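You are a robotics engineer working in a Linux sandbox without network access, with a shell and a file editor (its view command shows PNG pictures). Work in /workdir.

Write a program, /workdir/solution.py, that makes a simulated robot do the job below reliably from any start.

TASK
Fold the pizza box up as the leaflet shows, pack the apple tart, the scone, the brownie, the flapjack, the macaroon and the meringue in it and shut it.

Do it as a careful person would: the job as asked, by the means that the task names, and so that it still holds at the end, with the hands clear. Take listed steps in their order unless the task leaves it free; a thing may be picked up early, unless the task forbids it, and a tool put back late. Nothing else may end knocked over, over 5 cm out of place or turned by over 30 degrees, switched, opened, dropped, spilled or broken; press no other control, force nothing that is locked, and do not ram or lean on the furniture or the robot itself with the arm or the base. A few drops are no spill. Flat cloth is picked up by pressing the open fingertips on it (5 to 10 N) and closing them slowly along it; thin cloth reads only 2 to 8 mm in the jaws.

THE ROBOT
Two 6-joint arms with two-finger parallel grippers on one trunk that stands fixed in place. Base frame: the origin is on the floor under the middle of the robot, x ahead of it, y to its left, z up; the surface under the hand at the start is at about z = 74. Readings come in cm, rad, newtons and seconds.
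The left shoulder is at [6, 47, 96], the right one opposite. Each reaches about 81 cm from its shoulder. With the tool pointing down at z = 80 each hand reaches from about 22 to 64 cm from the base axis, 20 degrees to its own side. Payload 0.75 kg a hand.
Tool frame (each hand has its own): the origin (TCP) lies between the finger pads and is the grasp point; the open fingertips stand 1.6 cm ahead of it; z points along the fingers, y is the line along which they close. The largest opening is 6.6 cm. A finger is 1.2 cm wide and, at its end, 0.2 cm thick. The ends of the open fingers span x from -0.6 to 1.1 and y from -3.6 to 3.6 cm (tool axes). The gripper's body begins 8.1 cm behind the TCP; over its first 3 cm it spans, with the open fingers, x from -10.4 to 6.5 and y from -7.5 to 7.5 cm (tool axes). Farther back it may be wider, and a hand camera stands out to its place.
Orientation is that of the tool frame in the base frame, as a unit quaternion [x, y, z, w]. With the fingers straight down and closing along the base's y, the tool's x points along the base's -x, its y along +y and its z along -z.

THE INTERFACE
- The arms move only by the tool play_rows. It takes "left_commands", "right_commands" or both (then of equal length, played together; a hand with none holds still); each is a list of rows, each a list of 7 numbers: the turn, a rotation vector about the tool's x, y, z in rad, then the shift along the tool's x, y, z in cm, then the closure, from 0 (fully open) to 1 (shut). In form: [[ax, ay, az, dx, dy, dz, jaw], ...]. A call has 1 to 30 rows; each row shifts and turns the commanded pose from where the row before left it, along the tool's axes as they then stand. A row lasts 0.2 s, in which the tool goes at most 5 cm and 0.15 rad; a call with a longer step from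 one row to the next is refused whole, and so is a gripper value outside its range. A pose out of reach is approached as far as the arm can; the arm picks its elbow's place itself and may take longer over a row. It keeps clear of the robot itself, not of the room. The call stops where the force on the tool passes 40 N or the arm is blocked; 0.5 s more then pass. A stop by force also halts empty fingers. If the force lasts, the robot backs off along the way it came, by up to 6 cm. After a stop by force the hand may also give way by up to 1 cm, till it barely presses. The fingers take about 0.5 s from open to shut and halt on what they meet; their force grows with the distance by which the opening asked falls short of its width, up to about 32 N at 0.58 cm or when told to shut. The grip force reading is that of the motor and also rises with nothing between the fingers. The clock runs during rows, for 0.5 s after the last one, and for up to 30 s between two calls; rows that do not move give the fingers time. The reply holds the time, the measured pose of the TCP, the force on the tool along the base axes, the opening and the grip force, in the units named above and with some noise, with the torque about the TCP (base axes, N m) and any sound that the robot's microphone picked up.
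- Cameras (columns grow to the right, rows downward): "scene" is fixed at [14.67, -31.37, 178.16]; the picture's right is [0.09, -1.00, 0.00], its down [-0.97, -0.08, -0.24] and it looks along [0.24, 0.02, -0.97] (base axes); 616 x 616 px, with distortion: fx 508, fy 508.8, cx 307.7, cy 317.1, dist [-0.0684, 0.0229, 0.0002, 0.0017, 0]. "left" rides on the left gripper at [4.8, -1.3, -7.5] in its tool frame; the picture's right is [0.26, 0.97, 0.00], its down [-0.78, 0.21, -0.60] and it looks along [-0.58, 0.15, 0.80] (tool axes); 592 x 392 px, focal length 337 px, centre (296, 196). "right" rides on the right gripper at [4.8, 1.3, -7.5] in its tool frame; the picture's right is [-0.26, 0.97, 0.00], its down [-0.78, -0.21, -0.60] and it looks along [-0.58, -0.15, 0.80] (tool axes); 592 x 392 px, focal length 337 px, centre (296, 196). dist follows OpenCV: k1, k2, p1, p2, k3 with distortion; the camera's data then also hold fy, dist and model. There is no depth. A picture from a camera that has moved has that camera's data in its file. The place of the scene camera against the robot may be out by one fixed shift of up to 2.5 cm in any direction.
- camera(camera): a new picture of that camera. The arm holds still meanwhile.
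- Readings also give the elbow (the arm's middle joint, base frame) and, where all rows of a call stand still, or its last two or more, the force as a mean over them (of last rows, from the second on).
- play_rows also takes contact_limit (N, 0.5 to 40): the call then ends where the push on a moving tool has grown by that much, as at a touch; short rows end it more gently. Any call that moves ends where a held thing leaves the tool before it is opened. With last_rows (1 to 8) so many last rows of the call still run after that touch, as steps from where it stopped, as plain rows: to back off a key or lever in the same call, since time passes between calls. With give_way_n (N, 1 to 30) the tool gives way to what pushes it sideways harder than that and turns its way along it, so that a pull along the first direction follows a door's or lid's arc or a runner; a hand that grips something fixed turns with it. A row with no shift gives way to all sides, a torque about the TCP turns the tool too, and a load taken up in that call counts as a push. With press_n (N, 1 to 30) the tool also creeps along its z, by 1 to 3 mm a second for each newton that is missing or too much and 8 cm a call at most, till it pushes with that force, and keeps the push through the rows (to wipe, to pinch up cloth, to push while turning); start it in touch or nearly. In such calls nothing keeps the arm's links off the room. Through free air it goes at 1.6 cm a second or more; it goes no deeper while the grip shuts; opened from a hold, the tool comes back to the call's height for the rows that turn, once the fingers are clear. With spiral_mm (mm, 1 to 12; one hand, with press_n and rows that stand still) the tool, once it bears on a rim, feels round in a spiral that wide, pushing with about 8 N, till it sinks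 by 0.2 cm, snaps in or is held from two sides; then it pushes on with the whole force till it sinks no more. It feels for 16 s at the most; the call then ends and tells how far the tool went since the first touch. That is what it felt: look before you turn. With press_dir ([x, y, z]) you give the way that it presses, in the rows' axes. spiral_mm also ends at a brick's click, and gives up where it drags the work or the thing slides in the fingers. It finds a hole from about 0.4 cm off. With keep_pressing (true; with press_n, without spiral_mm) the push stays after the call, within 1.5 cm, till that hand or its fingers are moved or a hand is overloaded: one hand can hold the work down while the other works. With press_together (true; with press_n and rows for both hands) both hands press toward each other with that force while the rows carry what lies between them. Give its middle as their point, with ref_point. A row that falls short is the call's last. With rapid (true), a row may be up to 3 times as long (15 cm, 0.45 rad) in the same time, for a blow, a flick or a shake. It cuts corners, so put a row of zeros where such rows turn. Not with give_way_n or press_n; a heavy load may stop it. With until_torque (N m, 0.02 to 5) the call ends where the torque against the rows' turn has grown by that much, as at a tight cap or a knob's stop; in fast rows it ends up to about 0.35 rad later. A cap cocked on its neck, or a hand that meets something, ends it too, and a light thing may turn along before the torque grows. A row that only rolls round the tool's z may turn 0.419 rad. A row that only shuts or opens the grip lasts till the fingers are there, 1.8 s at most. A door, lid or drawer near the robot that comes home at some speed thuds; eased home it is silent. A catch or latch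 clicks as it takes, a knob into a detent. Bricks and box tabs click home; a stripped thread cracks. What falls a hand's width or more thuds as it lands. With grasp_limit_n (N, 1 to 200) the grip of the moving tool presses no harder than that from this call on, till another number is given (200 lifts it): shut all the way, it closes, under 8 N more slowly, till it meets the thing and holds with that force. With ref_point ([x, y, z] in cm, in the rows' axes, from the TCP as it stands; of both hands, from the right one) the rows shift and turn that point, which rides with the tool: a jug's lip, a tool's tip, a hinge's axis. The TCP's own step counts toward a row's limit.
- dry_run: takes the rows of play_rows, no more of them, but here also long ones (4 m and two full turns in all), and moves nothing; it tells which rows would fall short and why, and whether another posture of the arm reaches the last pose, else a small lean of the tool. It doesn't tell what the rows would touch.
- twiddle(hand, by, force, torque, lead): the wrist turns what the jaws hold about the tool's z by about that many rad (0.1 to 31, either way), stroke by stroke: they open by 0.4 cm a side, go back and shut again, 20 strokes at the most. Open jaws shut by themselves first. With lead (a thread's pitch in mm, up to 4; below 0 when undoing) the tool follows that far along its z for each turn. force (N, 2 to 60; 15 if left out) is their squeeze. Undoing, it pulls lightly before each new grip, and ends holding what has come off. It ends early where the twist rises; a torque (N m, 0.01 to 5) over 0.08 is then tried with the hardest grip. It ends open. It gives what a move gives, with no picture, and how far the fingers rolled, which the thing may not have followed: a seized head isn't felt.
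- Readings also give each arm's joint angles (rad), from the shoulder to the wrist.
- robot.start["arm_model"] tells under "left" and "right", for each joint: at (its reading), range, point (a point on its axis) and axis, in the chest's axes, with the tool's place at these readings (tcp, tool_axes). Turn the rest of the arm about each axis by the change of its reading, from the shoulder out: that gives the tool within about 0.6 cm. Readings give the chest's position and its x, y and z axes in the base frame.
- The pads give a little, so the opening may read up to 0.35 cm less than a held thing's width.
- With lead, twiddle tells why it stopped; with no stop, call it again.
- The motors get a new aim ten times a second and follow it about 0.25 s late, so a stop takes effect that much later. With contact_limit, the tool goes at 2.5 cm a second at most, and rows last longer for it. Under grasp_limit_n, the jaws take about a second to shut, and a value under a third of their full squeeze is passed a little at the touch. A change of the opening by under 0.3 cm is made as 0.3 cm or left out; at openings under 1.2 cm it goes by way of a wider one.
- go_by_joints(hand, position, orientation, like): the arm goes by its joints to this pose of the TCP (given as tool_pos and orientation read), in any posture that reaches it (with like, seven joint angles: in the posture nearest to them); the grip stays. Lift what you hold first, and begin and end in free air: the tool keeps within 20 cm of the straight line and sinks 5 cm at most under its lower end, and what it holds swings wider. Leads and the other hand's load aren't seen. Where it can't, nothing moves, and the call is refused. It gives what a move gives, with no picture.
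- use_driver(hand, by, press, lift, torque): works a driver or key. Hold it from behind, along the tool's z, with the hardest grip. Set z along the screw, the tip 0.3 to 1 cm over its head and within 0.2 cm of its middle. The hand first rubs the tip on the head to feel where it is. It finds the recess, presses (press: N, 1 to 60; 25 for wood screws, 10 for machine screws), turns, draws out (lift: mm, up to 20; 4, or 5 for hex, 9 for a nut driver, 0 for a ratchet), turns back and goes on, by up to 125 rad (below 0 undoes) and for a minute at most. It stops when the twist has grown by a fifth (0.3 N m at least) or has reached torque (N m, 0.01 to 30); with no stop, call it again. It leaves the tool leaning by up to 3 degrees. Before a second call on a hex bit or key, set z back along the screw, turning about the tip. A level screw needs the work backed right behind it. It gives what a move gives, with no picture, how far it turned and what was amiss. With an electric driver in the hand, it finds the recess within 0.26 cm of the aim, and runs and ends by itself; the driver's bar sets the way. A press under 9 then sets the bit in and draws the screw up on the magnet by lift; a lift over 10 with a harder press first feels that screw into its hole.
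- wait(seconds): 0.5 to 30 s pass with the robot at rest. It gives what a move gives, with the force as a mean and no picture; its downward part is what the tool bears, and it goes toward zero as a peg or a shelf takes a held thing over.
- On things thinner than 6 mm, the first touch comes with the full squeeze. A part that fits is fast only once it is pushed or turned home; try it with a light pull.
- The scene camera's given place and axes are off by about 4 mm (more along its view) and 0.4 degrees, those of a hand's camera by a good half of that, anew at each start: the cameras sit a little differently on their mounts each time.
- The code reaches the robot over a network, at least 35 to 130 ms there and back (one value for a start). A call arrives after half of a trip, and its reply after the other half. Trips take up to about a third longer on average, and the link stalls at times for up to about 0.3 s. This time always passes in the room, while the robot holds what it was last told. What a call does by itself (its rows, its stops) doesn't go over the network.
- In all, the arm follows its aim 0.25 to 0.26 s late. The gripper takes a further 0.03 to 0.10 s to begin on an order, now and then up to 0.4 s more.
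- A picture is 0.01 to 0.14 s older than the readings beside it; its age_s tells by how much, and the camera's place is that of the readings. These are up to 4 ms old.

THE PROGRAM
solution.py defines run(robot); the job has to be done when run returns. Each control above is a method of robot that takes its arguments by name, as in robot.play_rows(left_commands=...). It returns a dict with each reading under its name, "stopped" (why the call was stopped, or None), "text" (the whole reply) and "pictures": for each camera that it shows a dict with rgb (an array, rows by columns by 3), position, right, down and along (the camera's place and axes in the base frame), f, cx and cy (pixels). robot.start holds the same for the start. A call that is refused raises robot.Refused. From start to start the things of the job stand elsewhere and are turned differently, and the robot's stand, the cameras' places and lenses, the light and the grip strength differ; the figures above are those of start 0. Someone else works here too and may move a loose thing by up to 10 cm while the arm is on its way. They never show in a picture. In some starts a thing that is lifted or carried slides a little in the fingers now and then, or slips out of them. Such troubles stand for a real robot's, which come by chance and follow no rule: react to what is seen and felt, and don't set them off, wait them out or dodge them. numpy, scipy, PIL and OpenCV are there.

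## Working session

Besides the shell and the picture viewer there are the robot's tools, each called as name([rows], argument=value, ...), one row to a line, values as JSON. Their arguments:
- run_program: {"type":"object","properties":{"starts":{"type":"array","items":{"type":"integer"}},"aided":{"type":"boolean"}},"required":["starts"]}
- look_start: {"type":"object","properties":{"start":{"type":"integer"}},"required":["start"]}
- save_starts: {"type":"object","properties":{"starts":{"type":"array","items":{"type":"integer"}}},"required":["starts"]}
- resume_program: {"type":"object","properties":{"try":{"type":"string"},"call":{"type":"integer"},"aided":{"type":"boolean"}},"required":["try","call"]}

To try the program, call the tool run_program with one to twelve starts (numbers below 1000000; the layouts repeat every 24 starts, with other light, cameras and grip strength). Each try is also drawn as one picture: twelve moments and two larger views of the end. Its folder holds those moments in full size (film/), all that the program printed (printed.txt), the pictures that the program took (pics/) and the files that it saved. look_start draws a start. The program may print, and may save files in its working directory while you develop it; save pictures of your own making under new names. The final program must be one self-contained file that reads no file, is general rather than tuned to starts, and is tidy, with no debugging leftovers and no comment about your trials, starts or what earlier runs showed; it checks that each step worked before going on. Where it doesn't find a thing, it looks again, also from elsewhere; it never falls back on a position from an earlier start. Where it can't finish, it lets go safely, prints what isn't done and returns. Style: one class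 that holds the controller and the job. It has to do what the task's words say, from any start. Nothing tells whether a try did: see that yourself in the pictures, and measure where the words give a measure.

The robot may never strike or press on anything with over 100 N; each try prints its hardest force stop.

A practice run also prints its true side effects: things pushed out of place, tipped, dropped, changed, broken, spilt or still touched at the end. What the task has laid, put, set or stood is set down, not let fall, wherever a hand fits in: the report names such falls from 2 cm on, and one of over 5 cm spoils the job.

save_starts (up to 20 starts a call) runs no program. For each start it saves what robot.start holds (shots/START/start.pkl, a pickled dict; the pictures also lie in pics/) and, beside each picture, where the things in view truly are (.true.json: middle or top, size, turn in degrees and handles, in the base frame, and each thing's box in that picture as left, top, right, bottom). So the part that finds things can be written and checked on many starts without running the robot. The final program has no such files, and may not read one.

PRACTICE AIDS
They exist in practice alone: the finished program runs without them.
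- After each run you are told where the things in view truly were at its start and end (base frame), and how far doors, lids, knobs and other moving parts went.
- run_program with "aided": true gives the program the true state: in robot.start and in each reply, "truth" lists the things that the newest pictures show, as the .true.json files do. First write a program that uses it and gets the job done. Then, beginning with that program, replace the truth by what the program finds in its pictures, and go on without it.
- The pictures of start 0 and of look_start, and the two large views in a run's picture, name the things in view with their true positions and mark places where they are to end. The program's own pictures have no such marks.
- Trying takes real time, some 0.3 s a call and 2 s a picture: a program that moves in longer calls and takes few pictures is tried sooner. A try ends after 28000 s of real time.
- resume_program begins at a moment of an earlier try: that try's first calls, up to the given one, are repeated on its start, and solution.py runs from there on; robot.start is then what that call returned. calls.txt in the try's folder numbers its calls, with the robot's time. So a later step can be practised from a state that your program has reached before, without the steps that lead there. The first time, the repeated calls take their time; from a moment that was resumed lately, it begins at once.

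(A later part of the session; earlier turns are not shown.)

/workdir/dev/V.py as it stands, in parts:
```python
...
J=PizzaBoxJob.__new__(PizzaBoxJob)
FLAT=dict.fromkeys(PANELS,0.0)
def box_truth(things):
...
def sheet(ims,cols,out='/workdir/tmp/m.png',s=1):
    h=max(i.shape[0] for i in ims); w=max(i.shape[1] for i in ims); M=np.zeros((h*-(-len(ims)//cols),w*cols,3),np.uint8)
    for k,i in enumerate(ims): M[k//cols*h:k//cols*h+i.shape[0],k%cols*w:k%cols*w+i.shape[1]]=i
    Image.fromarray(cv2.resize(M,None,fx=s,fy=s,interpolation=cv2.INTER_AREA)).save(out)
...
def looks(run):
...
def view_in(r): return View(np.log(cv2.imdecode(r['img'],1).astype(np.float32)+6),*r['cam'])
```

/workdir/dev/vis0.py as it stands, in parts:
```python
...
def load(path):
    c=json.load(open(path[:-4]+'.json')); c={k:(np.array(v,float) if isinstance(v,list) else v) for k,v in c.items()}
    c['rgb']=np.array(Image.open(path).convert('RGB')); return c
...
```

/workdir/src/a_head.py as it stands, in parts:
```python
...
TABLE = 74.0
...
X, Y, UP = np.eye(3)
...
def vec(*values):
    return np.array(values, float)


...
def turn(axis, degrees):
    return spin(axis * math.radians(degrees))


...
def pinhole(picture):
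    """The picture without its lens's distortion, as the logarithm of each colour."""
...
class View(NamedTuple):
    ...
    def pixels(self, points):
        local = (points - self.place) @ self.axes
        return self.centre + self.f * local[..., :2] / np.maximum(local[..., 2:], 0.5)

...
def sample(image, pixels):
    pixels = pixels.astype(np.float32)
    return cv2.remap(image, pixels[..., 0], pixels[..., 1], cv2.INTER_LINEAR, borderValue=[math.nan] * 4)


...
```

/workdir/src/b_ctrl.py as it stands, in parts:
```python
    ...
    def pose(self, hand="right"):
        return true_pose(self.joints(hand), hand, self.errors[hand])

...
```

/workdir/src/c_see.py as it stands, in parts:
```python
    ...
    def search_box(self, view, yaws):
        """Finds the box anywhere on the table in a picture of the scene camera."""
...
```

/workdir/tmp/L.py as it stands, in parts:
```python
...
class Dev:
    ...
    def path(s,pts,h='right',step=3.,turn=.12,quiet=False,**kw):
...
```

```bash
cd /workdir; cat src/dev.py; cat build.py; cat dev/V.py; cat dev/lg.sh; cat tmp/e.py
```

```text
# ======================================================= development harness
import pickle, base64, time, re
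np.set_printoptions(precision=2, suppress=True, linewidth=220)
LOG=open('log.txt','w')
def log(*a):
    print(*a,file=LOG); LOG.flush()
class Spy:
    def __init__(s, robot, n):
        s.r=robot; s.start=robot.start; s.Refused=robot.Refused; s.n=n; s.truth={}; s.fresh=[]; s.note(robot.start)
    def note(s, r):
        if r.get('truth'):
            s.fresh=[t['name'] for t in r['truth']]
            for t in r['truth']: s.truth[t['name']]=t
        return r
    def __getattr__(s, k):
        def f(**kw):
            r=getattr(s.r,k)(**kw); s.n+=1
            if r.get('stopped'): log(f'  [{s.n}] STOP', r['stopped'].replace('stopped in ','').replace(' (right hand)','')[:70])
            for l in r['text'].split('\n'):
                if 'out of reach' in l or 'sound' in l or 'hear' in l or 'click' in l or 'thud' in l: log(f'  [{s.n}] !!', l[:200])
            return s.note(r)
        return f
SHORT={'right side':'Rs','left side':'Ls','front wall':'Fw','wall top':'Wt','inner wall':'Iw','right front ear':'Rfe','left front ear':'Lfe','right back ear':'Rbe','left back ear':'Lbe','back wall':'Bw','lid':'Lid','right wing':'Rw','left wing':'Lw','flap':'Fl'}
def own(k): return k[10:].replace('lid ','')
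class Dev(PizzaBoxJob):
    gauge=None; cheat=True; nlook=0; origin=np.zeros(3)
    def raw_box(s):
        T=s.robot.truth; b=T['pizza box']; c=vec(*b['centre'][:2],TABLE); yaw=b['yaw']
        P={'right side':(9.65,0),'left side':(-9.65,0),'front wall':(0,-10.17),'back wall':(0,10.16)}
        pr=[(vec(*P[k],0),vec(*T['pizza box '+k]['pivot'][:2],TABLE)) for k in P if 'pizza box '+k in s.robot.fresh]+[(vec(0,0,0),c)]
        if len(pr)>2:
            a=np.array([p[0] for p in pr]); w=np.array([p[1] for p in pr]); a0,w0=a.mean(0),w.mean(0); a=a-a0; w=w-w0
            yaw=math.degrees(math.atan2((a[:,0]*w[:,1]-a[:,1]*w[:,0]).sum(),(a[:,:2]*w[:,:2]).sum())); c=w0-turn(UP,yaw)@a0
        return c,yaw
    def to_mine(s,p):
        if s.gauge is None: return p
        return s.gauge[0]+turn(UP,s.gauge[2])@(p-s.gauge[1])
    def true_box(s):
        c,yaw=s.raw_box(); return s.to_mine(c),yaw+(s.gauge[2] if s.gauge else 0)
    def set_gauge(s):
        if s.robot.truth:
            c,yaw=s.raw_box(); s.gauge=(s.centre.copy(),c,wrap(s.yaw-yaw)); log('gauge',s.centre-c,round(s.gauge[2],2))
    def true_angles(s):
        T=s.robot.truth; a={own(k):t['now'] for k,t in T.items() if 'now' in t and own(k) in SHORT}
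        if 'pizza box lid' in s.robot.fresh and 'pizza box back wall' not in s.robot.fresh:
            c,yaw=s.raw_box(); p=turn(UP,-yaw)@(vec(*T['pizza box lid']['pivot'])-c); a['back wall']=math.degrees(math.atan2(p[2]-0.15,p[1]-10.16))
        return a
    def fresh(s): return {own(k) for k in s.robot.fresh}|({'back wall'} if 'pizza box lid' in s.robot.fresh else set())
    def keep(s,view,**kw):
        s.nlook+=1
        img=cv2.imencode('.jpg',np.clip(np.exp(view.colours)-6+.5,0,255).astype(np.uint8),[cv2.IMWRITE_JPEG_QUALITY,97,cv2.IMWRITE_JPEG_SAMPLING_FACTOR,cv2.IMWRITE_JPEG_SAMPLING_FACTOR_444])[1]
        rec=dict(img=img,cam=tuple(view[1:]),before=(s.centre.copy(),s.yaw,dict(s.angles)),n=s.robot.n,**kw)
        if s.robot.truth: rec.update(box=s.true_box(),angles=s.true_angles(),fresh=s.fresh(),things={k:{**t,'centre':s.to_mine(vec(*t['centre']))} for k,t in s.robot.truth.items() if not k.startswith('pizza') and 'centre' in t})
        with open('looks.pkl','ab') as f: pickle.dump(rec,f)
    def accept(s,view,fit,focus,free):
        s.keep(view,focus=focus,free=dict(free),fit=(fit.pose,fit.angles,fit.quality))
        ok=super().accept(view,fit,focus,free); txt=''
        if s.robot.truth:
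            c,yaw=s.true_box(); A=s.true_angles(); loc=turn(UP,-s.yaw)@(focus-s.centre); err=(fit.pose[1]+fit.pose[0]@loc-c-turn(UP,yaw)@loc)[:2]; dy=wrap(heading(fit.pose[0][:,0])-yaw)
            txt=f"err {err} {dy:.1f} "+' '.join(f"{SHORT[k]}={fit.angles[k]:.0f}/{A.get(k,0):.0f}{'' if k in s.fresh() else '?'}" for k in free)
            s._bad=np.linalg.norm(err)>0.5 or abs(dy)>1.5 or not ok
        else: txt=f"box {fit.pose[1][0]:.1f},{fit.pose[1][1]:.1f},{heading(fit.pose[0][:,0])%360:.1f} "+' '.join(f"{SHORT[k]}={fit.angles[k]:.0f}" for k in free)
        log(f"{s.robot.n} LOOK{s.nlook} q {fit.quality:.2f} {txt}")
        s._looked=True; s._free=list(free)
        return ok or (s.cheat and bool(s.robot.truth))
    def adopt(s,fit):
        super().adopt(fit)
        if s.cheat and s.robot.truth and getattr(s,'_looked',False):
            A=s.true_angles()
            for k in s._free:
                if k not in s.fresh(): continue
                v=A[k]+(A['wall top']-s.angles['wall top'] if k=='inner wall' else 0)
                if abs(s.angles[k]-v)>7: log('   CHEAT',k,round(s.angles[k]),'->',round(v)); s.angles[k]=v
            if s._bad: log('   CHEAT pose'); s.centre,s.yaw=s.true_box()
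        s._looked=False
    def tell(s,tag='',hand='right'):
        p,R=s.pose(hand); o=s.opening(hand); txt=''
        c,yaw=s.true_box() if s.robot.truth else (s.centre,s.yaw); B=turn(UP,yaw)
        tips=[B.T@(p+R@vec(0,k*o/2,TIP)-c)-s.origin for k in (-1,1)]
        txt=f"{np.round(tips[0],1)}{np.round(tips[1],1)}"
        if s.robot.truth:
            b=s.robot.truth['pizza box']
            txt+=f" box {c[0]:.1f},{c[1]:.1f},{yaw%360:.1f}"+(f" z{b['centre'][2]} t{b['tilt']}" if b['tilt'] or b['centre'][2]>74.2 else '')+' '+' '.join(f"{SHORT[k]}={v:.0f}" for k,v in s.true_angles().items() if abs(v)>1.5 and k in s.fresh())
        r=s.reading
        log(re.sub(' +',' ',f"{s.robot.n} {tag}: op {o:.2f}/{r[hand+'_gripper_force']:.0f} F{np.round(s.force(hand)).astype(int)} M{np.round(r[hand+'_moment'],1)} {txt}").replace('[ ','['))
    def mark(s,name):
        s.pause(0.5)
        st={k:v for k,v in s.__dict__.items() if k not in ('robot','reading') and not k.startswith('_')}
        st['mount']={h:tuple(m[1:]) for h,m in s.mount.items()}
        pickle.dump((s.robot.n,st,s.robot.truth),open(f'mark_{name}.pkl','wb')); log(f'== mark {name} at call {s.robot.n}, t={s.reading["time"]}')
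def traced(name):
    f=getattr(PizzaBoxJob,name)
    def g(s,*a,**k):
        log('--',name,*[round(x,1) if isinstance(x,float) else x for x in a if not isinstance(x,np.ndarray)],f"t={s.reading['time']:.0f}"); return f(s,*a,**k)
    setattr(Dev,name,g)
for _n in ('prise','fold_over','slide_box','swing_ear','crease_wall_top','roll_in','seat_front','find_box'): traced(_n)
def make(robot):
    if not STATE: return Dev(Spy(robot,0))
    n,st,truth=pickle.loads(base64.b64decode(STATE)); spy=Spy(robot,n); spy.truth={**truth,**spy.truth}
    d=Dev.__new__(Dev); d.robot=spy; d.reading=robot.start; d.__dict__.update(st); d.mount={h:View(None,*m) for h,m in st['mount'].items()}; return d
def begin(d):
    d.find_box(np.arange(0,360,3)); d.calibrate('right',8); d.set_gauge(); log('errors',np.round(d.errors['right']/ARM_DOUBT,1))
"""build.py experiment.py [run_dir mark]"""
import sys,glob,base64,pickle
src=''.join(open(f).read() for f in sorted(glob.glob('/workdir/src/[a-z]_*.py')))
if sys.argv[1]=='final':
    src+=open('/workdir/src/run.py').read()
else:
    st=None
    if len(sys.argv)>2:
        raw=open(glob.glob(f'/workdir/runs/{sys.argv[2]}*/mark_{sys.argv[3]}.pkl')[0],'rb').read(); st=base64.b64encode(raw).decode()
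        print('resume call',pickle.loads(raw)[0])
    src+=open('/workdir/src/dev.py').read()+f'STATE={st!r}\n'+open(sys.argv[1]).read()
open('/workdir/solution.py','w').write(src); compile(src,'solution.py','exec')
import sys,glob,json; sys.path.insert(0,'/workdir/dev')
exec(''.join(open(f).read() for f in sorted(glob.glob('/workdir/src/[a-z]_*.py'))))
from vis0 import load
from PIL import Image
np.set_printoptions(precision=2,suppress=True,linewidth=200)
J=PizzaBoxJob.__new__(PizzaBoxJob)
FLAT=dict.fromkeys(PANELS,0.0)
def box_truth(things):
    T={t['name']:t for t in things}; b=T['pizza box']; c=vec(*b['centre'][:2],TABLE); yaw=b['yaw']
    P={'right side':(9.65,0),'left side':(-9.65,0),'front wall':(0,-10.17),'back wall':(0,10.16)}
    if all(abs(t.get('now',0))<1 for t in things): P.update({'wall top':(0,-15.17),'inner wall':(0,-15.84),'right back ear':(12.22,9.82),'right front ear':(12.22,-9.82),'left back ear':(-12.22,9.82),'left front ear':(-12.22,-9.82)})
    pr=[(vec(*P[k],0),vec(*T['pizza box '+k]['pivot'][:2],TABLE)) for k in P if 'pizza box '+k in T]+[(vec(0,0,0),c)]
    if len(pr)>2:
        a=np.array([p[0] for p in pr]); w=np.array([p[1] for p in pr]); a0,w0=a.mean(0),w.mean(0); a=a-a0; w=w-w0
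        yaw=math.degrees(math.atan2((a[:,0]*w[:,1]-a[:,1]*w[:,0]).sum(),(a[:,:2]*w[:,:2]).sum())); c=w0-turn(UP,yaw)@a0
    return c,yaw
def tips_of(view,hand):
    m=mirror(hand); C=np.column_stack([unit(vec(-0.26*m,0.97,0)),unit(vec(-0.78,-0.21*m,-0.6)),unit(vec(-0.58,-0.15*m,0.8))])
    R=view.axes@np.linalg.inv(C); return view.place+R@(vec(0,0,TIP)-vec(4.8,1.3*m,-7.5))
def overlay(view,text='',s=1):
    im=np.clip(np.exp(view.colours)-6,0,255).astype(np.uint8); im=cv2.resize(im,None,fx=s,fy=s,interpolation=cv2.INTER_CUBIC)
    for p,n,t,c,m in zip(*J._debug[:5]):
        cv2.circle(im,tuple(np.round((p+.5)*s*16-8).astype(int).tolist()),20,(90,90,255) if not c else ((0,220,0) if t else (0,255,255)) if m else (255,0,0),-1,cv2.LINE_AA,4)
    for k,l in enumerate(text.split('\n')): cv2.putText(im,l,(4,im.shape[0]-6-14*k),0,0.42,(255,255,0),1)
    return im
def sheet(ims,cols,out='/workdir/tmp/m.png',s=1):
    h=max(i.shape[0] for i in ims); w=max(i.shape[1] for i in ims); M=np.zeros((h*-(-len(ims)//cols),w*cols,3),np.uint8)
    for k,i in enumerate(ims): M[k//cols*h:k//cols*h+i.shape[0],k%cols*w:k%cols*w+i.shape[1]]=i
    Image.fromarray(cv2.resize(M,None,fx=s,fy=s,interpolation=cv2.INTER_AREA)).save(out)
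import pickle,time
def looks(run):
    out=[]
    for f in sorted(glob.glob(f'/workdir/runs/{run}*/looks.pkl')):
        with open(f,'rb') as h:
            k=0
            while True:
                try: r=pickle.load(h)
                except EOFError: break
                k+=1; r['id']=f.split('/')[-2]+f'#{k}'; out.append(r)
    return out
def view_in(r): return View(np.log(cv2.imdecode(r['img'],1).astype(np.float32)+6),*r['cam'])
#!/bin/bash
# lg.sh run [exclude-regex] [drop-fields-regex]
f=$(ls -d /workdir/runs/$1*/log.txt|head -1)
grep -v -E "${2:-zzzz}" $f | sed -E "s/ (${3:-zzz})=-?[0-9]+//g; s/ M\[[^]]*\]/${M:+&}/"
def run(robot):
    d=make(robot)
    try:
        d.lock_front(); d.mark('front')
        d.move_box('right side',42,-42,180)
        d.fold_ears('back',85,156); d.mark('backears')
        for n in ('right wing','left wing'): d.stand_up(n,90,160)
        d.stand_up('flap',62,124,35); d.mark('flap')
    except Unfinished as e: log('UNFINISHED',e); print(e)
    d.park('right'); d.keep(d.view('scene'),kind='scene'); log('time',d.reading['time'])
```

```bash
cd /workdir; cat tmp/old_d_pack.py; echo ------; cat tmp/pack.py; echo ------; cat tmp/lid.py; echo ------; cat tmp/tuck.py
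```

```text
    # ---------------------------------------------------------------- packing

    def grasp_axes(self, jaw, tilt):
        """The hand's axes with the jaws closing along the heading jaw and the fingers tilted about that line."""
        return turn(UP, jaw - 90) @ turn(Y, -tilt) @ DOWN

    def grasp_place(self, spot, axes, floor=0.0):
        """The TCP's place for a pastry at spot, with the fingertips' lowest corner just over the floor."""
        corner = max(0.6 * axes[2, 0], -1.1 * axes[2, 0]) - TIP * axes[2, 2]
        height = corner + 0.45
        ahead = (height - 1.2) / -axes[2, 2]
        return vec(*(spot - ahead * axes[:, 2] - 0.25 * axes[:, 0])[:2], TABLE + floor + height)

    def reachable(self, place, axes, hand):
        """Whether the arm gets there, and 7 cm higher, without being stretched out or near a joint's stop."""
        postures = [inverse_kinematics(place + UP * up, axes, hand) for up in (0, 7)]
        return all(joint_margin(q) > 0.1 and q[2] > 0.42 and q[4] > 0.15 for q in postures)

    def best_grasp(self, pastry, others, hand, steepest):
        """The cheapest (cost, jaw heading, tilt, width) with room for the fingers, or None."""
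        if pastry.round:
            ways = [(jaw, pastry.width) for jaw in range(-180, 180, 15)]
        else:
            ways = [(pastry.yaw + quarter, pastry.width if quarter % 180 else pastry.length) for quarter in (0, 90, 180, 270)]
        radial, found = heading(pastry.spot - shoulder(hand)), []
        for jaw, width in ways:
            fingers = [pastry.spot + side * turn(UP, jaw) @ X * min(OPEN, width + 2) / 2 for side in (-1, 1)]
            room = min([other.distance(finger) for other in others for finger in fingers] + [2.0])
            for tilt in range(0, steepest + 1, 3):
                axes = self.grasp_axes(jaw, tilt)
                if self.reachable(self.grasp_place(pastry.spot, axes), axes, hand):
                    cost = tilt + 20 * (2 - room) ** 2 + abs(wrap(jaw - 90 - radial)) / 15 + 12 * (width > 5)
                    found.append((cost, jaw, tilt, width))
                    break
        return min(found, default=None)

    def pick(self, pastry, hand, grasp):
        _, jaw, tilt, width = grasp
        axes, wide = self.grasp_axes(jaw, tilt), min(OPEN, width + 2)
        place = self.grasp_place(pastry.spot, axes)
        self.travel(place + 6 * UP, axes, hand, opening=wide, floor=9)
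        self.settle(place + 3 * UP, axes, hand)
        self.move(aim(place, axes), hand=hand, step=1.0)
        self.tell('astride', hand)
        self.grip(0, hand, grasp_limit_n=3)
        self.tell('gripped', hand)
        return self.pose(hand)[0] - place

    def set_down(self, spot, axes, hand, floor, clear, offset):
        place = self.grasp_place(spot, axes, floor) + UP * offset[2]
        self.travel(place + UP * clear, axes, hand, floor=place[2] + clear - TABLE)
        self.tell('over', hand)
        self.move(aim(place + UP, axes), hand=hand, step=1.5)
        self.move(aim(place, axes), hand=hand, step=0.4)
        self.tell('down', hand)
        self.grip(min(OPEN, self.opening(hand) + 1.1), hand)
        self.shift(UP * max(clear, 5), hand, step=1.5)
        self.tell('up', hand)
------
NAMES=('apple tart','scone','brownie','flapjack','macaroon','meringue')
def true_pastries(d):
    T=d.robot.truth
    return {n:Pastry(vec(*T[n]['centre'][:2],TABLE),n not in('brownie','flapjack'),T[n]['size'][0],T[n]['size'][1],T[n]['yaw']) for n in NAMES}
def pack(d):
    left=list(NAMES); cells=[(x,y) for y in (4.4,-3.4) for x in (5.5,0,-5.5)]
    while left:
        d.observe(); P=true_pastries(d)
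        n=min(left,key=lambda n:np.linalg.norm(P[n].spot-shoulder('right'))); others=[P[m] for m in left if m!=n]
        g=d.best_grasp(P[n],others,'right',15); log('--',n,P[n].spot,g)
        if g is not None:
            off=d.pick(P[n],'right',g); x,y=cells.pop(0)
            d.set_down(d.at(x,y),d.grasp_axes(d.yaw-90,g[2]),'right',CARD,6.2,off); left.remove(n)
            log('   lies',turn(UP,-d.yaw)@(vec(*d.robot.truth[n]['centre'])-d.centre),d.robot.truth[n]['tilt'],(x,y))
        else:
            g,hand=min(((d.best_grasp(P[n],others,h,42),h) for h in('left','right')),key=lambda o:o[0][0] if o[0] else 1e9); log('   relay',hand,g)
            if hand=='left': d.travel(vec(36,-30,100),DOWN)
            off=d.pick(P[n],hand,g); spot=vec(38,-2,TABLE)
            d.set_down(spot,d.grasp_axes(heading(spot-shoulder(hand))+90,g[2]),hand,0,1.2,off)
            log('   lies',d.robot.truth[n]['centre'],d.robot.truth[n]['tilt'])
            if hand=='left': d.travel(vec(32,35,100),DOWN,'left')
------
def say(d,t,hand='right'):
    d.tell(t,hand); T=d.robot.truth
    if 'pizza box lid' in d.robot.fresh:
        c,yaw=d.true_box(); p=turn(UP,-yaw)@(vec(*T['pizza box lid']['pivot'])-c); log(f"        Bw~{math.degrees(math.atan2(p[2]-0.15,p[1]-10.16)):.0f}")
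def hold(d):
    d.observe(); d.origin=vec(9.65,0,0)
    axes=d.grasp_axes(d.yaw+180,45); tip=d.at(9.65,-4.3,3.1)
    a=d.finger_aim(tip,axes,0,2.6)
    d.travel(a[0]+4*UP,axes,'left',opening=2.6,floor=11); d.settle(a[0]+3*UP,axes,'left'); d.tell('above','left')
    d.move(aim(*a[:2]),hand='left',step=1.0); d.tell('astride','left'); d.grip(0,'left',grasp_limit_n=200); d.tell('held','left')
    d.move(aim(*d.goal['left'][:2],0,5),hand='left',loaded=True); d.tell('pressed','left')
def let_go(d,far=True):
    d.move(aim(*d.goal['left'][:2],0,0),hand='left',loaded=True)
    d.grip(2.2,'left'); ax=d.pose('left')[1]; d.shift(-9*ax[:,2]+UP,'left',step=1.5)
    if far: d.travel(vec(32,35,100),DOWN,'left')
def lift(d):
    d.observe()
    hinge,out,width=d.crease('lid flap')
    axis=np.cross(out,UP); back=d.at(-2,10.16,0.15); d.origin=vec(0,10.16,0)
    ang=d.angles['lid flap']; outer=-1
    def holding(bw,lid,opening,radius=1.8,pull=0,lag=0):
        R=turn(axis,bw+lid); rolled=R@turn(axis,ang-90-lag)
        axes=np.column_stack([np.cross(UP,outer*out),outer*out,-UP])
        return d.finger_aim(back+turn(axis,bw)@out*5.07+R@(out*19.37)+rolled@UP*radius,rolled@axes,0,opening,R@out*pull)
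    d.travel(*holding(0,0,4,5)[:2],opening=4); d.move(holding(0,0,4),step=1.5); d.tell('astride')
    d.grip(0,grasp_limit_n=200); d.tell('gripped')
    def at(t,pull=1.5): return holding(t*0.9,t*0.1,0,pull=np.interp(t,(10,30),(0,pull)),lag=np.interp(t,(0,20,70,100),(0,8,12,24)))
    for a in range(0,100,20):
        d.persist(*(at(l) for l in np.linspace(a,a+20,7)[1:])); say(d,f'lift {a+20}')
        if d.robot.truth['pizza box']['tilt']>10: return
    d.pause(2); say(d,'paused')
    d.persist(*(holding(t*0.9,t*0.1,0,lag=np.interp(t,(45,55,96),(0,-15,20))) for t in range(96,44,-3))); say(d,'back')
    d.move(holding(40,5,3),holding(40,5,3),holding(40,5,3,7),loaded=True,step=1.5); say(d,'off')
def pushing(d,theta,r=16.5,clear=0.0,push=0.0,back=0.0):
    out=turn(UP,d.yaw)@Y; axis=np.cross(out,UP)
    tip=d.at(0,10.16,0.15)+turn(axis,min(theta,88))@out*5.07+turn(axis,theta)@(out*r-UP*(0.35+clear))+out*back
    axes=turn(axis,-np.interp(theta,(30,60,110,165),(50,42,30,0)))@np.column_stack([np.cross(UP,-out),-out,-UP])
    return d.finger_aim(tip,axes,0,0,push)
def behind(d,bw,theta,r=16.5,clear=0.0):
    out=turn(UP,d.yaw)@Y; axis=np.cross(out,UP)
    tip=d.at(0,10.16,0.15)+turn(axis,bw)@out*5.07+turn(axis,theta)@(out*r-UP*(0.35+clear))
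    axes=turn(axis,-np.interp(theta,(30,60,110,165),(50,42,30,0)))@np.column_stack([np.cross(UP,-out),-out,-UP])
    return d.finger_aim(tip,axes,0,0)
def lid_state(d):
    T=d.robot.truth; c,yaw=d.true_box(); p=turn(UP,-yaw)@(vec(*T['pizza box lid']['pivot'])-c)
    bw=math.degrees(math.atan2(p[2]-0.15,p[1]-10.16)); return bw,bw+T['pizza box lid']['now']
def shut(d,r=16.5):
    d.observe(); bw,th=lid_state(d); log('lid',bw,th)
    w=behind(d,bw,th,r=24,clear=2.5); d.move(aim(d.pose()[0]+5*UP,d.pose()[1],0)); d.travel(w[0]+UP*10,w[1],opening=0,floor=28)
    d.move(w,behind(d,bw,th,r=r,clear=2.5),step=1.5); say(d,'behind')
    for t0,t1 in zip(*(lambda a:(a[:-1],a[1:]))(np.linspace(th,112,4))):
        d.move(*(behind(d,np.interp(t,(th,110),(bw,90)),t,r) for t in np.linspace(t0,t1,8)[1:]),loaded=True); say(d,f'push {t1:.0f}')
    let_go(d); d.mark('ajar'); say(d,'ajar')
    for t in range(112,180,10):
        d.move(behind(d,90,t+5,r),behind(d,90,min(180,t+10),r),loaded=True,step=0.8); say(d,f'push {t+10}')
        if d.force()[2]>12: break
    d.robot.camera(camera='scene'); d.mark('down')
    out=turn(UP,d.yaw)@Y
    for k in range(3): d.pivot(out,0,-12*UP-3*out,closing=0); say(d,'press')
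    d.mark('pressed')
    d.pivot(out,0,-2*UP,closing=0)
    d.shift(10*UP,step=0.7); d.pause(2); say(d,'off')
------
def unbend(d,to=25):
    d.observe(); bw,th=lid_state(d); lid=th-bw
    hinge,out,width=d.crease('lid flap')
    axis=np.cross(out,UP); back=d.at(-2,10.16,0.15); d.origin=vec(0,10.16,0)
    ang=d.angles['lid flap']; outer=-1
    def holding(fl,opening,radius=1.8):
        R=turn(axis,bw+lid); rolled=R@turn(axis,fl-90)
        axes=np.column_stack([np.cross(UP,outer*out),outer*out,-UP])
        return d.finger_aim(back+turn(axis,bw)@out*5.07+R@(out*19.37)+rolled@UP*radius,rolled@axes,0,opening)
    d.move(holding(ang,4,6),holding(ang,4),step=1.5); say(d,'astride'); d.grip(0,grasp_limit_n=200)
    for part in np.array_split(np.linspace(ang,to,15),3):
        d.persist(*(holding(f,0) for f in part)); say(d,'unbend')
    d.pause(2)
    d.persist(*(holding(f,0) for f in np.linspace(to,70,8))); say(d,'back')
    d.move(holding(70,4),holding(70,4),holding(70,4,7),loaded=True,step=1.5); say(d,'off')
def lower(d,r=16.5):
    d.observe(); bw,th=lid_state(d); log('lid',bw,th)
    w=behind(d,bw,th,r=24,clear=2.5); d.move(aim(d.pose()[0]+5*UP,d.pose()[1],0)); d.travel(w[0]+UP*10,w[1],opening=0,floor=28)
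    d.move(w,behind(d,bw,th,r=r,clear=2.5),step=1.5); say(d,'behind')
    d.move(*(behind(d,np.interp(t,(th,110),(bw,90)),t,r) for t in np.linspace(th,112,22)[1:]),loaded=True); say(d,f'push')
    let_go(d); say(d,'ajar')
    d.move(*(behind(d,90,t,r) for t in np.linspace(112,152,9)[1:]),loaded=True,step=1.0); say(d,f'push')
def tuck(d,flap=120,a=4.2,b=2.3):
    d.observe(); out=turn(UP,d.yaw)@Y; H=d.at(0,10.16,5.22); axis=np.cross(out,UP)
    tilted=lambda t:turn(axis,-t)@np.column_stack([np.cross(UP,-out),-out,-UP])
    frame=lambda alpha:(-out*cosd(alpha)+UP*sind(alpha),out*sind(alpha)+UP*cosd(alpha))
    u,n=frame(27)
    d.move(d.finger_aim(H+u*10+0.3*n,tilted(35),0,0),loaded=True,step=1.0); say(d,'slid')
    def block(alpha,fore,clear=0.0):
        u,n=frame(alpha)
        C=H+19.37*u
        upper,low=C-a*u+0.15*n,C-b*n+(0.15-b*math.tan(math.radians(flap-90)))*u
        y=unit(low-upper); z=-(n*(y@u)-u*(y@n))
        axes=np.column_stack([np.cross(y*sign,z),y*sign,z])
        return d.finger_aim((upper+low)/2-z*clear+u*fore,axes,0,np.linalg.norm(low-upper))
    best=None
    for sign in (1,-1):
        m=min(joint_margin(inverse_kinematics(*block(al,2.3)[:2],'left')) for al in (28,20,8)); log('sign',sign,m)
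        if best is None or m>best[0]: best=m,sign
    sign=best[1]
    w=block(28,2.6,2); w=aim(w[0]-2*out,*w[1:3]); d.travel(w[0],w[1],'left',opening=w[2],floor=14); d.move(block(28,2.6,1),block(22,2.4),hand='left',step=1.0); say(d,'block','left')
    d.move(d.finger_aim(H+3*out+3*UP,tilted(35),0,0),d.finger_aim(H+1.5*out-1.2*UP,tilted(35),0,0),step=2); d.settle(*d.finger_aim(H+0.3*out-1.2*UP,tilted(35),0,0)[:2]); say(d,'backstop')
    for al_,fl in ((22,1.2),(21,0.5),(20,0),(16,0),(13,0),(10,0),(7.5,0)):
        d.move(block(al_,fl),hand='left',loaded=True,step=0.6); say(d,f'tuck {al_} {fl}','left')
    place,axes=d.pose('left'); upper=place+axes@vec(0,-sign*d.opening('left')/2,TIP)
    tilt=math.degrees(math.acos(-axes[2,2])); log('tilt',tilt)
    for t,o in ((24,4.4),(18,5.0),(18,5.8)):
        d.move(d.finger_aim(upper,turn(axis,t-tilt)@axes,-sign,o),hand='left',loaded=True,step=0.6); say(d,f'roll {t}','left')
    d.shift(-3*d.pose('left')[1][:,2]-out,'left',step=0.6); say(d,'withdrawn','left')
    d.pause(3); say(d,'wait','left')
    d.travel(vec(32,35,100),DOWN,'left',floor=14)
    d.shift(2*out+7*UP); axes=tilted(0)
    d.move(d.finger_aim(d.at(0,-7,11),axes,0,0)); say(d,'over')
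    for z in (7.5,6.5,5.8,5.3):
        d.move(d.finger_aim(d.at(0,-7,z),axes,0,0),loaded=True,step=0.5); say(d,f'press {z}')
    d.move(d.finger_aim(d.at(0,-7,5.0),axes,0,0,6),loaded=True,step=0.5); say(d,f'press')
    d.move(d.finger_aim(d.at(0,-7,12),axes,0,0),loaded=True,step=1); say(d,f'off')
    d.pause(20); say(d,'end')
def run(robot):
    d=make(robot); d.observe(); let_go(d,False); hold(d); unbend(d); d.mark('unbent'); lower(d)
    tuck(d)
    survey(d); say(d,'final')
```

```bash
cd /workdir; cat dev/vis0.py | head -30; ls shots/0 shots/0/pics; cat > tmp/p1.py <<'E'
exec(open('/workdir/dev/V.py').read())
ims=[]
for s in range(24):
    st=pickle.load(open(f'/workdir/shots/{s}/start.pkl','rb'))
    v=pinhole(st['pictures']['scene'])
    g=np.stack([*np.meshgrid(np.arange(72,20,-0.2),np.arange(25,-27,-0.2),indexing='ij')],-1)
    im=sample(v.colours,v.pixels(np.dstack([g,np.full(g.shape[:2],76.)])))
    ims.append(np.nan_to_num(np.clip(np.exp(im)-6,0,255)).astype(np.uint8))
sheet(ims,6)
E
python3 tmp/p1.py; python3 -c "
import json;print(json.dumps([t for t in (lambda d:d if isinstance(d,list) else d['things'])(json.load(open('/workdir/shots/0/pics/000_scene.true.json'))) if not t['name'].startswith('pizza')]))"
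```

```text
import numpy as np, cv2, json
from PIL import Image
def load(path):
    c=json.load(open(path[:-4]+'.json')); c={k:(np.array(v,float) if isinstance(v,list) else v) for k,v in c.items()}
    c['rgb']=np.array(Image.open(path).convert('RGB')); return c
def project(c,P):
    d=np.asarray(P,float)-c['position']
    z=d@c['along']; x=d@c['right']/z; y=d@c['down']/z
    if 'dist' in c:
        k1,k2,p1,p2,k3=c['dist']; r=x*x+y*y; g=1+r*(k1+r*(k2+r*k3))
        x,y=x*g+2*p1*x*y+p2*(r+2*x*x),y*g+p1*(r+2*y*y)+2*p2*x*y
    return np.stack([c['f']*x+c['cx'],c.get('fy',c['f'])*y+c['cy']],-1)
def rect(c,ctr,yaw,xr,yr,s,z=74.3):
    a=np.radians(yaw); ex=np.array([np.cos(a),np.sin(a),0]); ey=np.array([-np.sin(a),np.cos(a),0])
    Y,X=np.meshgrid(np.arange(yr[0],yr[1],1/s),np.arange(xr[0],xr[1],1/s))
    P=np.array([ctr[0],ctr[1],z])+X[...,None]*ex+Y[...,None]*ey
    uv=project(c,P).astype(np.float32)
    return cv2.remap(c['rgb'],uv[...,0],uv[...,1],cv2.INTER_CUBIC)
shots/0:
pics
start.pkl

shots/0/pics:
000_left.json
000_left.png
000_left.true.json
000_right.json
000_right.png
000_right.true.json
000_scene.json
000_scene.png
000_scene.true.json
[{"name": "apple tart", "centre": [32.2, 6.3, 74.9], "size": [4.6, 4.6, 1.8], "yaw": -103.0, "tilt": 0, "foot_top_z": [74.0, 75.8], "box": [122, 326, 145, 347]}, {"name": "scone", "centre": [34.4, -3.4, 75.2], "size": [4.3, 4.3, 2.5], "yaw": -33.0, "tilt": 0, "foot_top_z": [74.0, 76.5], "box": [169, 319, 192, 340]}, {"name": "brownie", "centre": [43.6, 3.1, 75.0], "size": [4.0, 4.0, 2.1], "yaw": -72.0, "tilt": 0, "foot_top_z": [74.0, 76.1], "box": [145, 273, 168, 297]}, {"name": "flapjack", "centre": [35.6, -11.9, 74.9], "size": [5.2, 3.0, 1.9], "yaw": 0.0, "tilt": 0, "foot_top_z": [74.0, 75.9], "box": [212, 314, 230, 341]}, {"name":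 "macaroon", "centre": [44.0, -8.9, 75.2], "size": [4.2, 4.2, 2.5], "yaw": -82.0, "tilt": 0, "foot_top_z": [74.0, 76.5], "box": [202, 278, 224, 299]}, {"name": "meringue", "centre": [54.5, -7.8, 75.2], "size": [4.2, 4.2, 2.5], "yaw": -95.0, "tilt": 0, "foot_top_z": [74.0, 76.5], "box": [205, 232, 225, 252]}]
```

View /workdir/tmp/m.png

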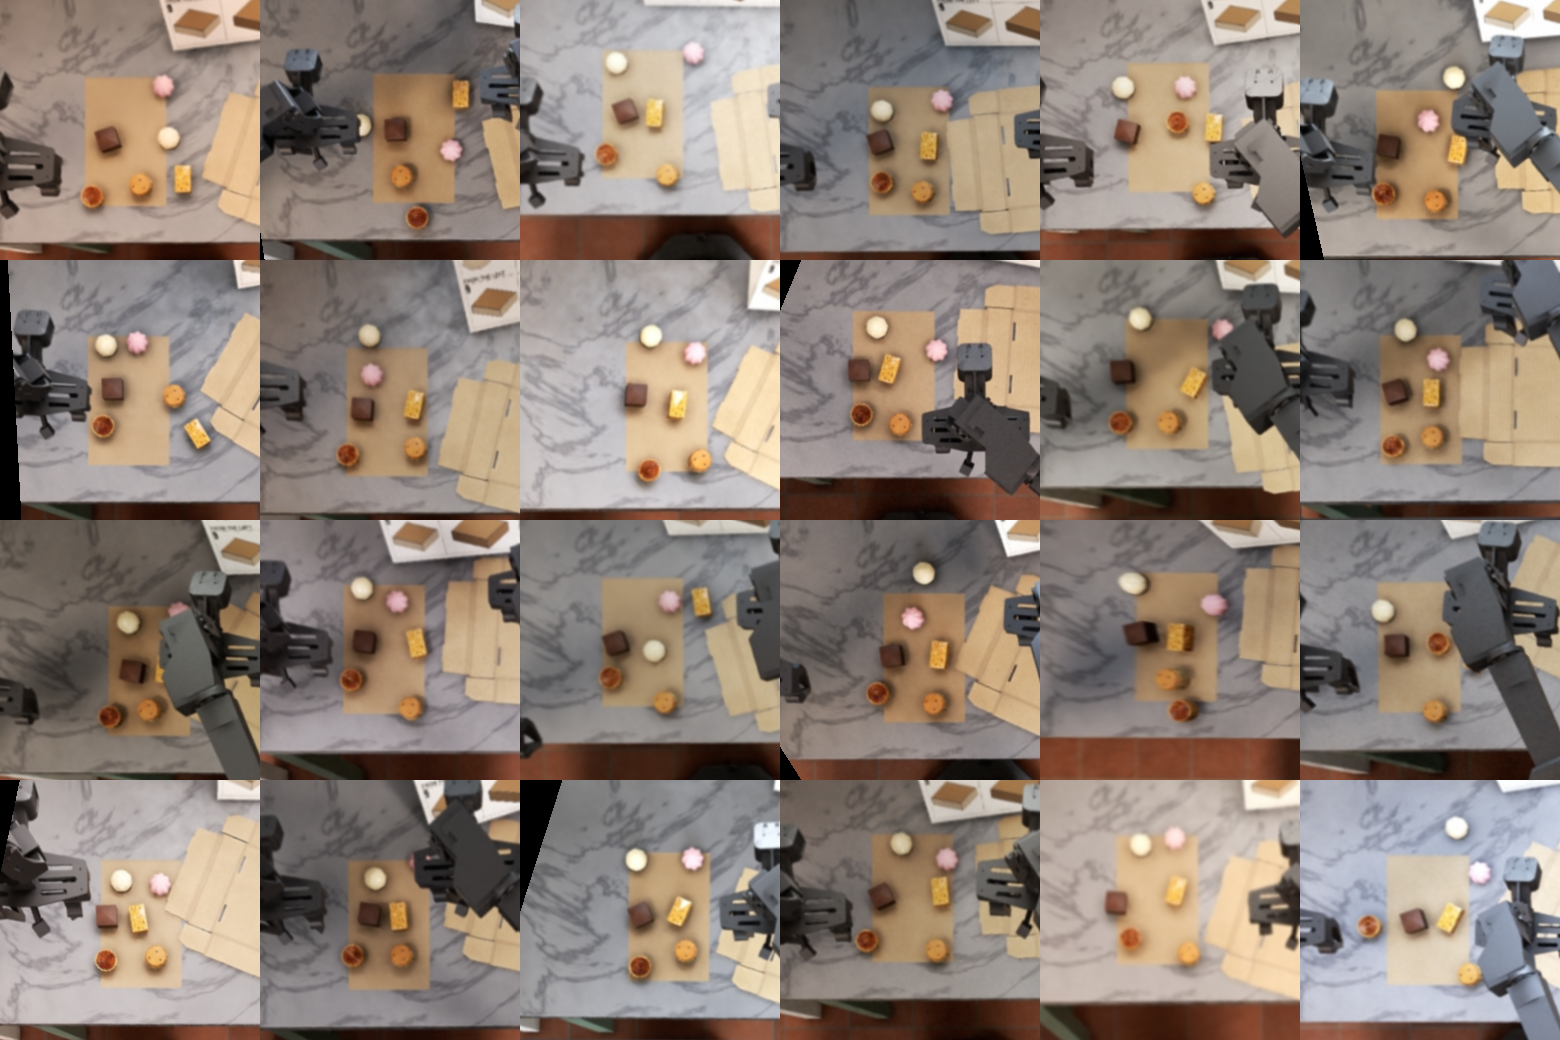

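```bash
cd /workdir; cat > tmp/p2.py <<'E'
exec(open('/workdir/dev/V.py').read())
L=looks('080')
import collections
print(collections.Counter((r['id'].split('#')[0],r.get('kind')) for r in L))
print([k for k in L[-1]])
ims=[]
for r in L:
    if r.get('kind') in ('pre',) or (r.get('kind')=='cal' and r['id'].startswith('080_start2')):
        im=cv2.imdecode(r['img'],1); cv2.putText(im,r['id']+' '+r['kind'],(4,380),0,0.6,(255,255,0),1); ims.append(im)
sheet(ims[:24],4,s=0.62)
E
python3 tmp/p2.py
```

```text
Counter({('080_start2', None): 26, ('080_start5', None): 25, ('080_start16', None): 24, ('080_start16', 'cal'): 7, ('080_start2', 'cal'): 7, ('080_start5', 'cal'): 7, ('080_start5', 'pre'): 6, ('080_start16', 'pre'): 5, ('080_start2', 'pre'): 5, ('080_start16', 'scene'): 2, ('080_start2', 'scene'): 2, ('080_start5', 'scene'): 2})
['img', 'cam', 'before', 'n', 'kind', 'box', 'angles', 'fresh', 'things', 'id']
```

View /workdir/tmp/m.png

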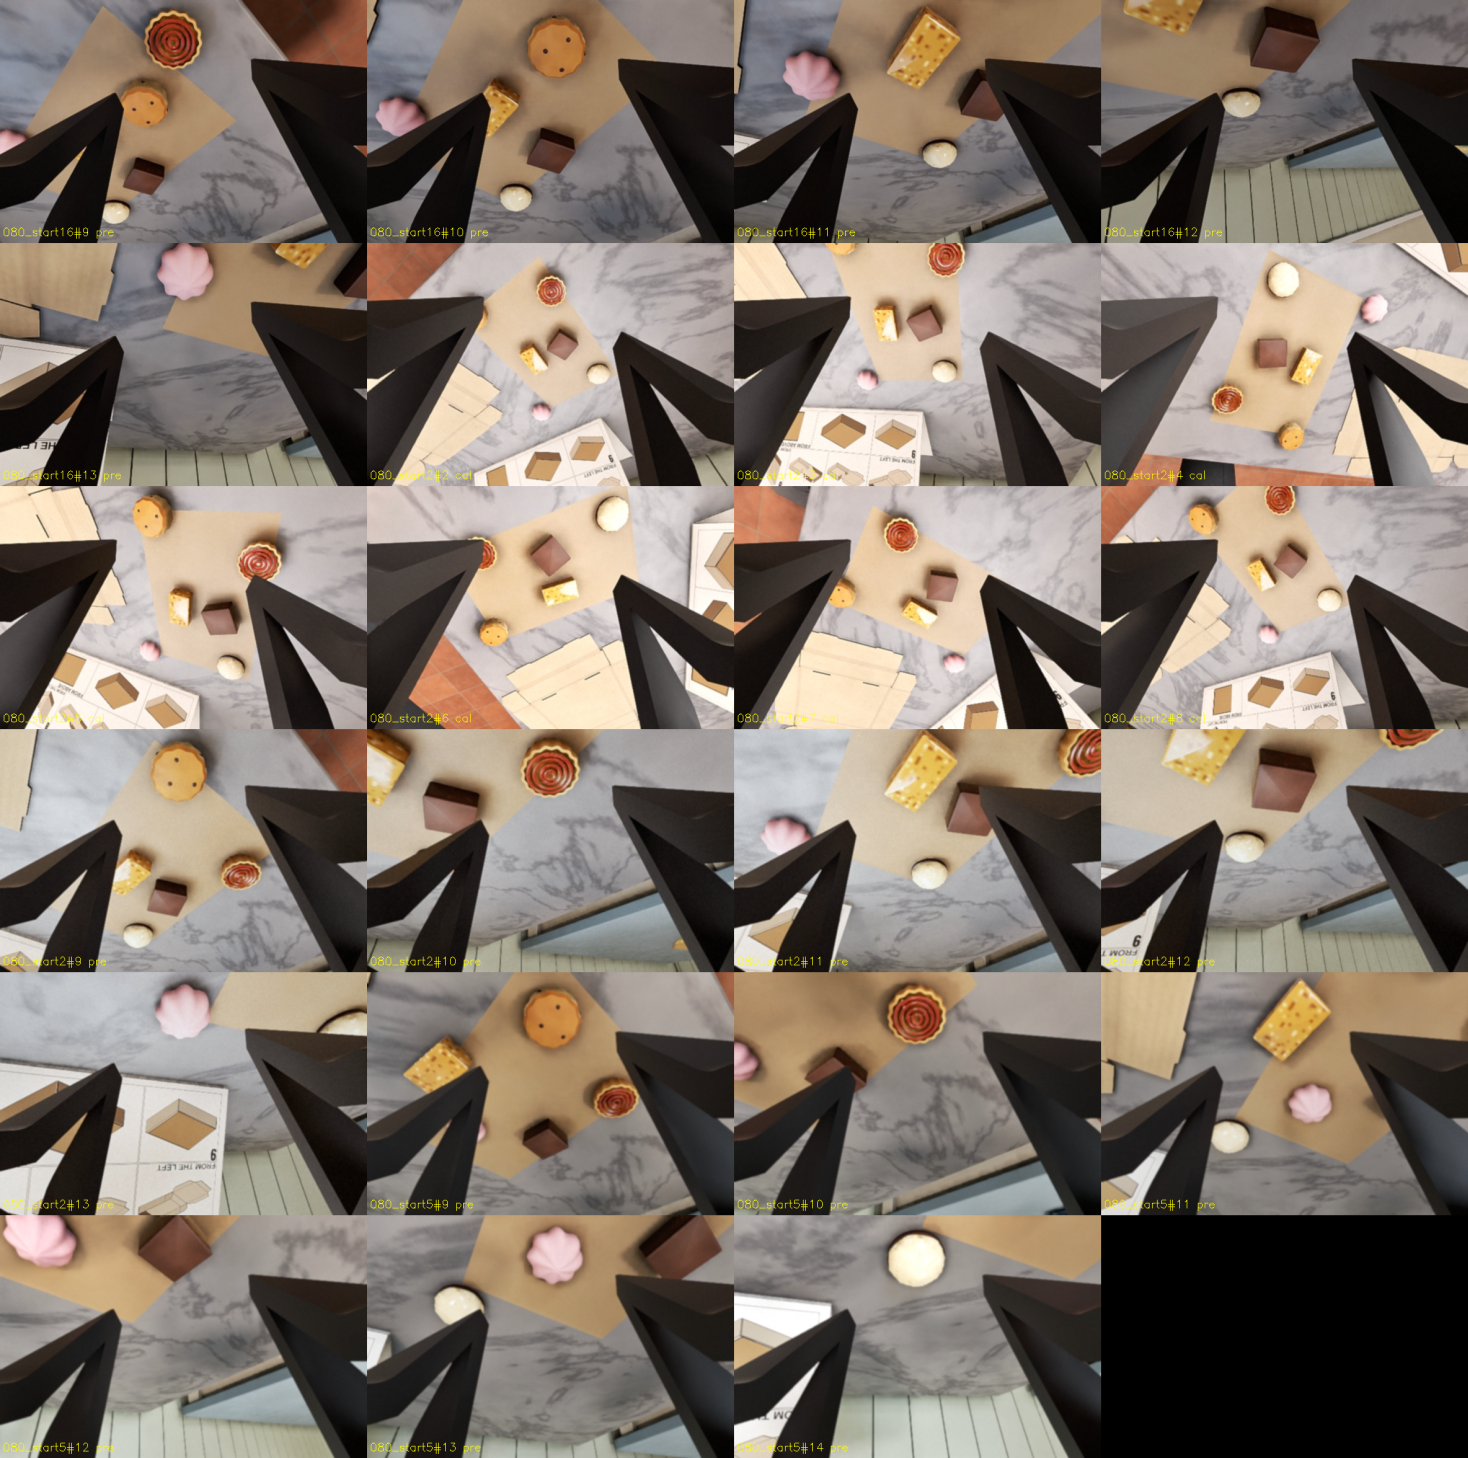

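```bash
cd /workdir; cat > dev/P.py <<'E'
exec(open('/workdir/dev/V.py').read())
NAMES=('apple tart','scone','brownie','flapjack','macaroon','meringue')
def scene_set():
    out=[]
    for s in range(24):
        st=pickle.load(open(f'/workdir/shots/{s}/start.pkl','rb'))
        d=json.load(open(f'/workdir/shots/{s}/pics/000_scene.true.json')); d=d if isinstance(d,list) else d['things']
        v=pinhole(st['pictures']['scene']); c,yaw=box_truth(d)
        J.centre,J.yaw,J.angles=c,yaw,FLAT
        fit=J.search_box(v,yaw+np.arange(-3,4,3.)); err=c-fit.pose[1]
        out.append((f's{s}',v._replace(place=v.place+err),{t['name']:t for t in d if t['name'] in NAMES},(c,yaw)))
    return out
import os
if not os.path.exists('/workdir/tmp/scenes.pkl'): pickle.dump([(a,tuple(b),c,d) for a,b,c,d in scene_set()],open('/workdir/tmp/scenes.pkl','wb'))
SC=[(a,View(*b),c,d) for a,b,c,d in pickle.load(open('/workdir/tmp/scenes.pkl','rb'))]
E
cat > tmp/p3.py <<'E'
exec(open('/workdir/dev/P.py').read())
HS=[(r['id'][4:],view_in(r),r['things'],r['box']) for r in looks('080') if r.get('kind')=='pre']
def white(v):
    c=v.colours[::3,::3].reshape(-1,3); L=c.mean(1); c=c[L>np.percentile(L,85)-0.9]; y=c[:,0]-c[:,2]
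    return np.median(c[y<np.percentile(y,25)],0)
S={n:[] for n in NAMES+('card',)}
for id,v,T,(c,yaw) in SC+HS:
    w=white(v)
    for n in S:
        if n=='card': p=c+turn(UP,yaw)@vec(0,0,0.3)
        elif n not in T: continue
        else: p=vec(*T[n]['centre'][:2],TABLE+1.6)
        g=np.stack(np.meshgrid(np.linspace(-1,1,9),np.linspace(-1,1,9),[0]),-1)[:,:,0]+p
        col=sample(v.colours,v.pixels(g)).reshape(-1,3)-w
        if np.isnan(col).any(): continue
        f=np.column_stack([col.mean(1),col[:,0]-col[:,1],col[:,1]-col[:,2]])
        if f[:,1].mean()<0.03 and f[:,0].mean()<-0.3: continue
        S[n].append((id,*np.median(f,0),*f.std(0)))
for n in S:
    for kind in (0,1):
        a=np.array([r[1:] for r in S[n] if ('#' in r[0])==kind])
        if len(a): print(f'{n:11s}',kind,len(a),'med',np.median(a,0),'p5',np.percentile(a[:,:3],5,axis=0),'p95',np.percentile(a[:,:3],95,axis=0))
import matplotlib; matplotlib.use('Agg'); import matplotlib.pyplot as plt
fig,ax=plt.subplots(1,2,figsize=(14,6))
for n in S:
    a=np.array([r[1:] for r in S[n]]); ax[0].plot(a[:,1],a[:,2],'.',label=n); ax[1].plot(a[:,1]+a[:,2],a[:,0],'.')
ax[0].legend(); plt.tight_layout(); plt.savefig('tmp/m.png',dpi=80)
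E
python3 tmp/p3.py
```

```text
apple tart  0 24 med [-0.83  0.73  0.6   0.2   0.1   0.12] p5 [-1.14  0.57  0.53] p95 [-0.61  0.8   0.7 ]
apple tart  1 5 med [-0.69  0.78  0.48  0.31  0.2   0.24] p5 [-0.79  0.66  0.42] p95 [-0.64  0.87  0.56]
scone       0 24 med [-0.07  0.33  0.63  0.05  0.02  0.04] p5 [-0.26  0.19  0.51] p95 [0.2  0.44 0.71]
scone       1 4 med [-0.05  0.36  0.65  0.14  0.03  0.08] p5 [-0.2   0.25  0.55] p95 [-0.03  0.39  0.68]
brownie     0 24 med [-0.67  0.4   0.2   0.08  0.04  0.03] p5 [-1.25  0.35  0.16] p95 [-0.47  0.47  0.27]
brownie     1 12 med [-0.6   0.41  0.21  0.08  0.04  0.04] p5 [-0.97  0.17  0.06] p95 [-0.32  0.45  0.24]
flapjack    0 24 med [-0.03  0.22  0.73  0.06  0.03  0.09] p5 [-0.37  0.04  0.11] p95 [0.26 0.29 0.83]
flapjack    1 7 med [0.07 0.2  0.62 0.15 0.05 0.19] p5 [-1.55  0.11  0.12] p95 [0.14 0.28 0.88]
macaroon    0 24 med [0.31 0.03 0.14 0.03 0.01 0.02] p5 [ 0.09 -0.03  0.07] p95 [0.63 0.08 0.21]
macaroon    1 13 med [0.31 0.03 0.09 0.03 0.01 0.03] p5 [-1.78  0.    0.05] p95 [0.55 0.22 0.22]
meringue    0 23 med [ 0.27  0.14 -0.01  0.03  0.02  0.01] p5 [-0.02  0.04 -0.04] p95 [0.66 0.21 0.03]
meringue    1 9 med [0.37 0.15 0.   0.06 0.03 0.01] p5 [-1.1   0.08 -0.04] p95 [0.53 0.22 0.04]
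card        0 21 med [0.17 0.08 0.21 0.01 0.   0.01] p5 [-0.44 -0.02 -0.02] p95 [0.32 0.15 0.28]Traceback (most recent call last):
  File "/workdir/tmp/p3.py", line 23, in <module>
    import matplotlib; matplotlib.use('Agg'); import matplotlib.pyplot as plt
    ^^^^^^^^^^^^^^^^^
ModuleNotFoundError: No module named 'matplotlib'
```

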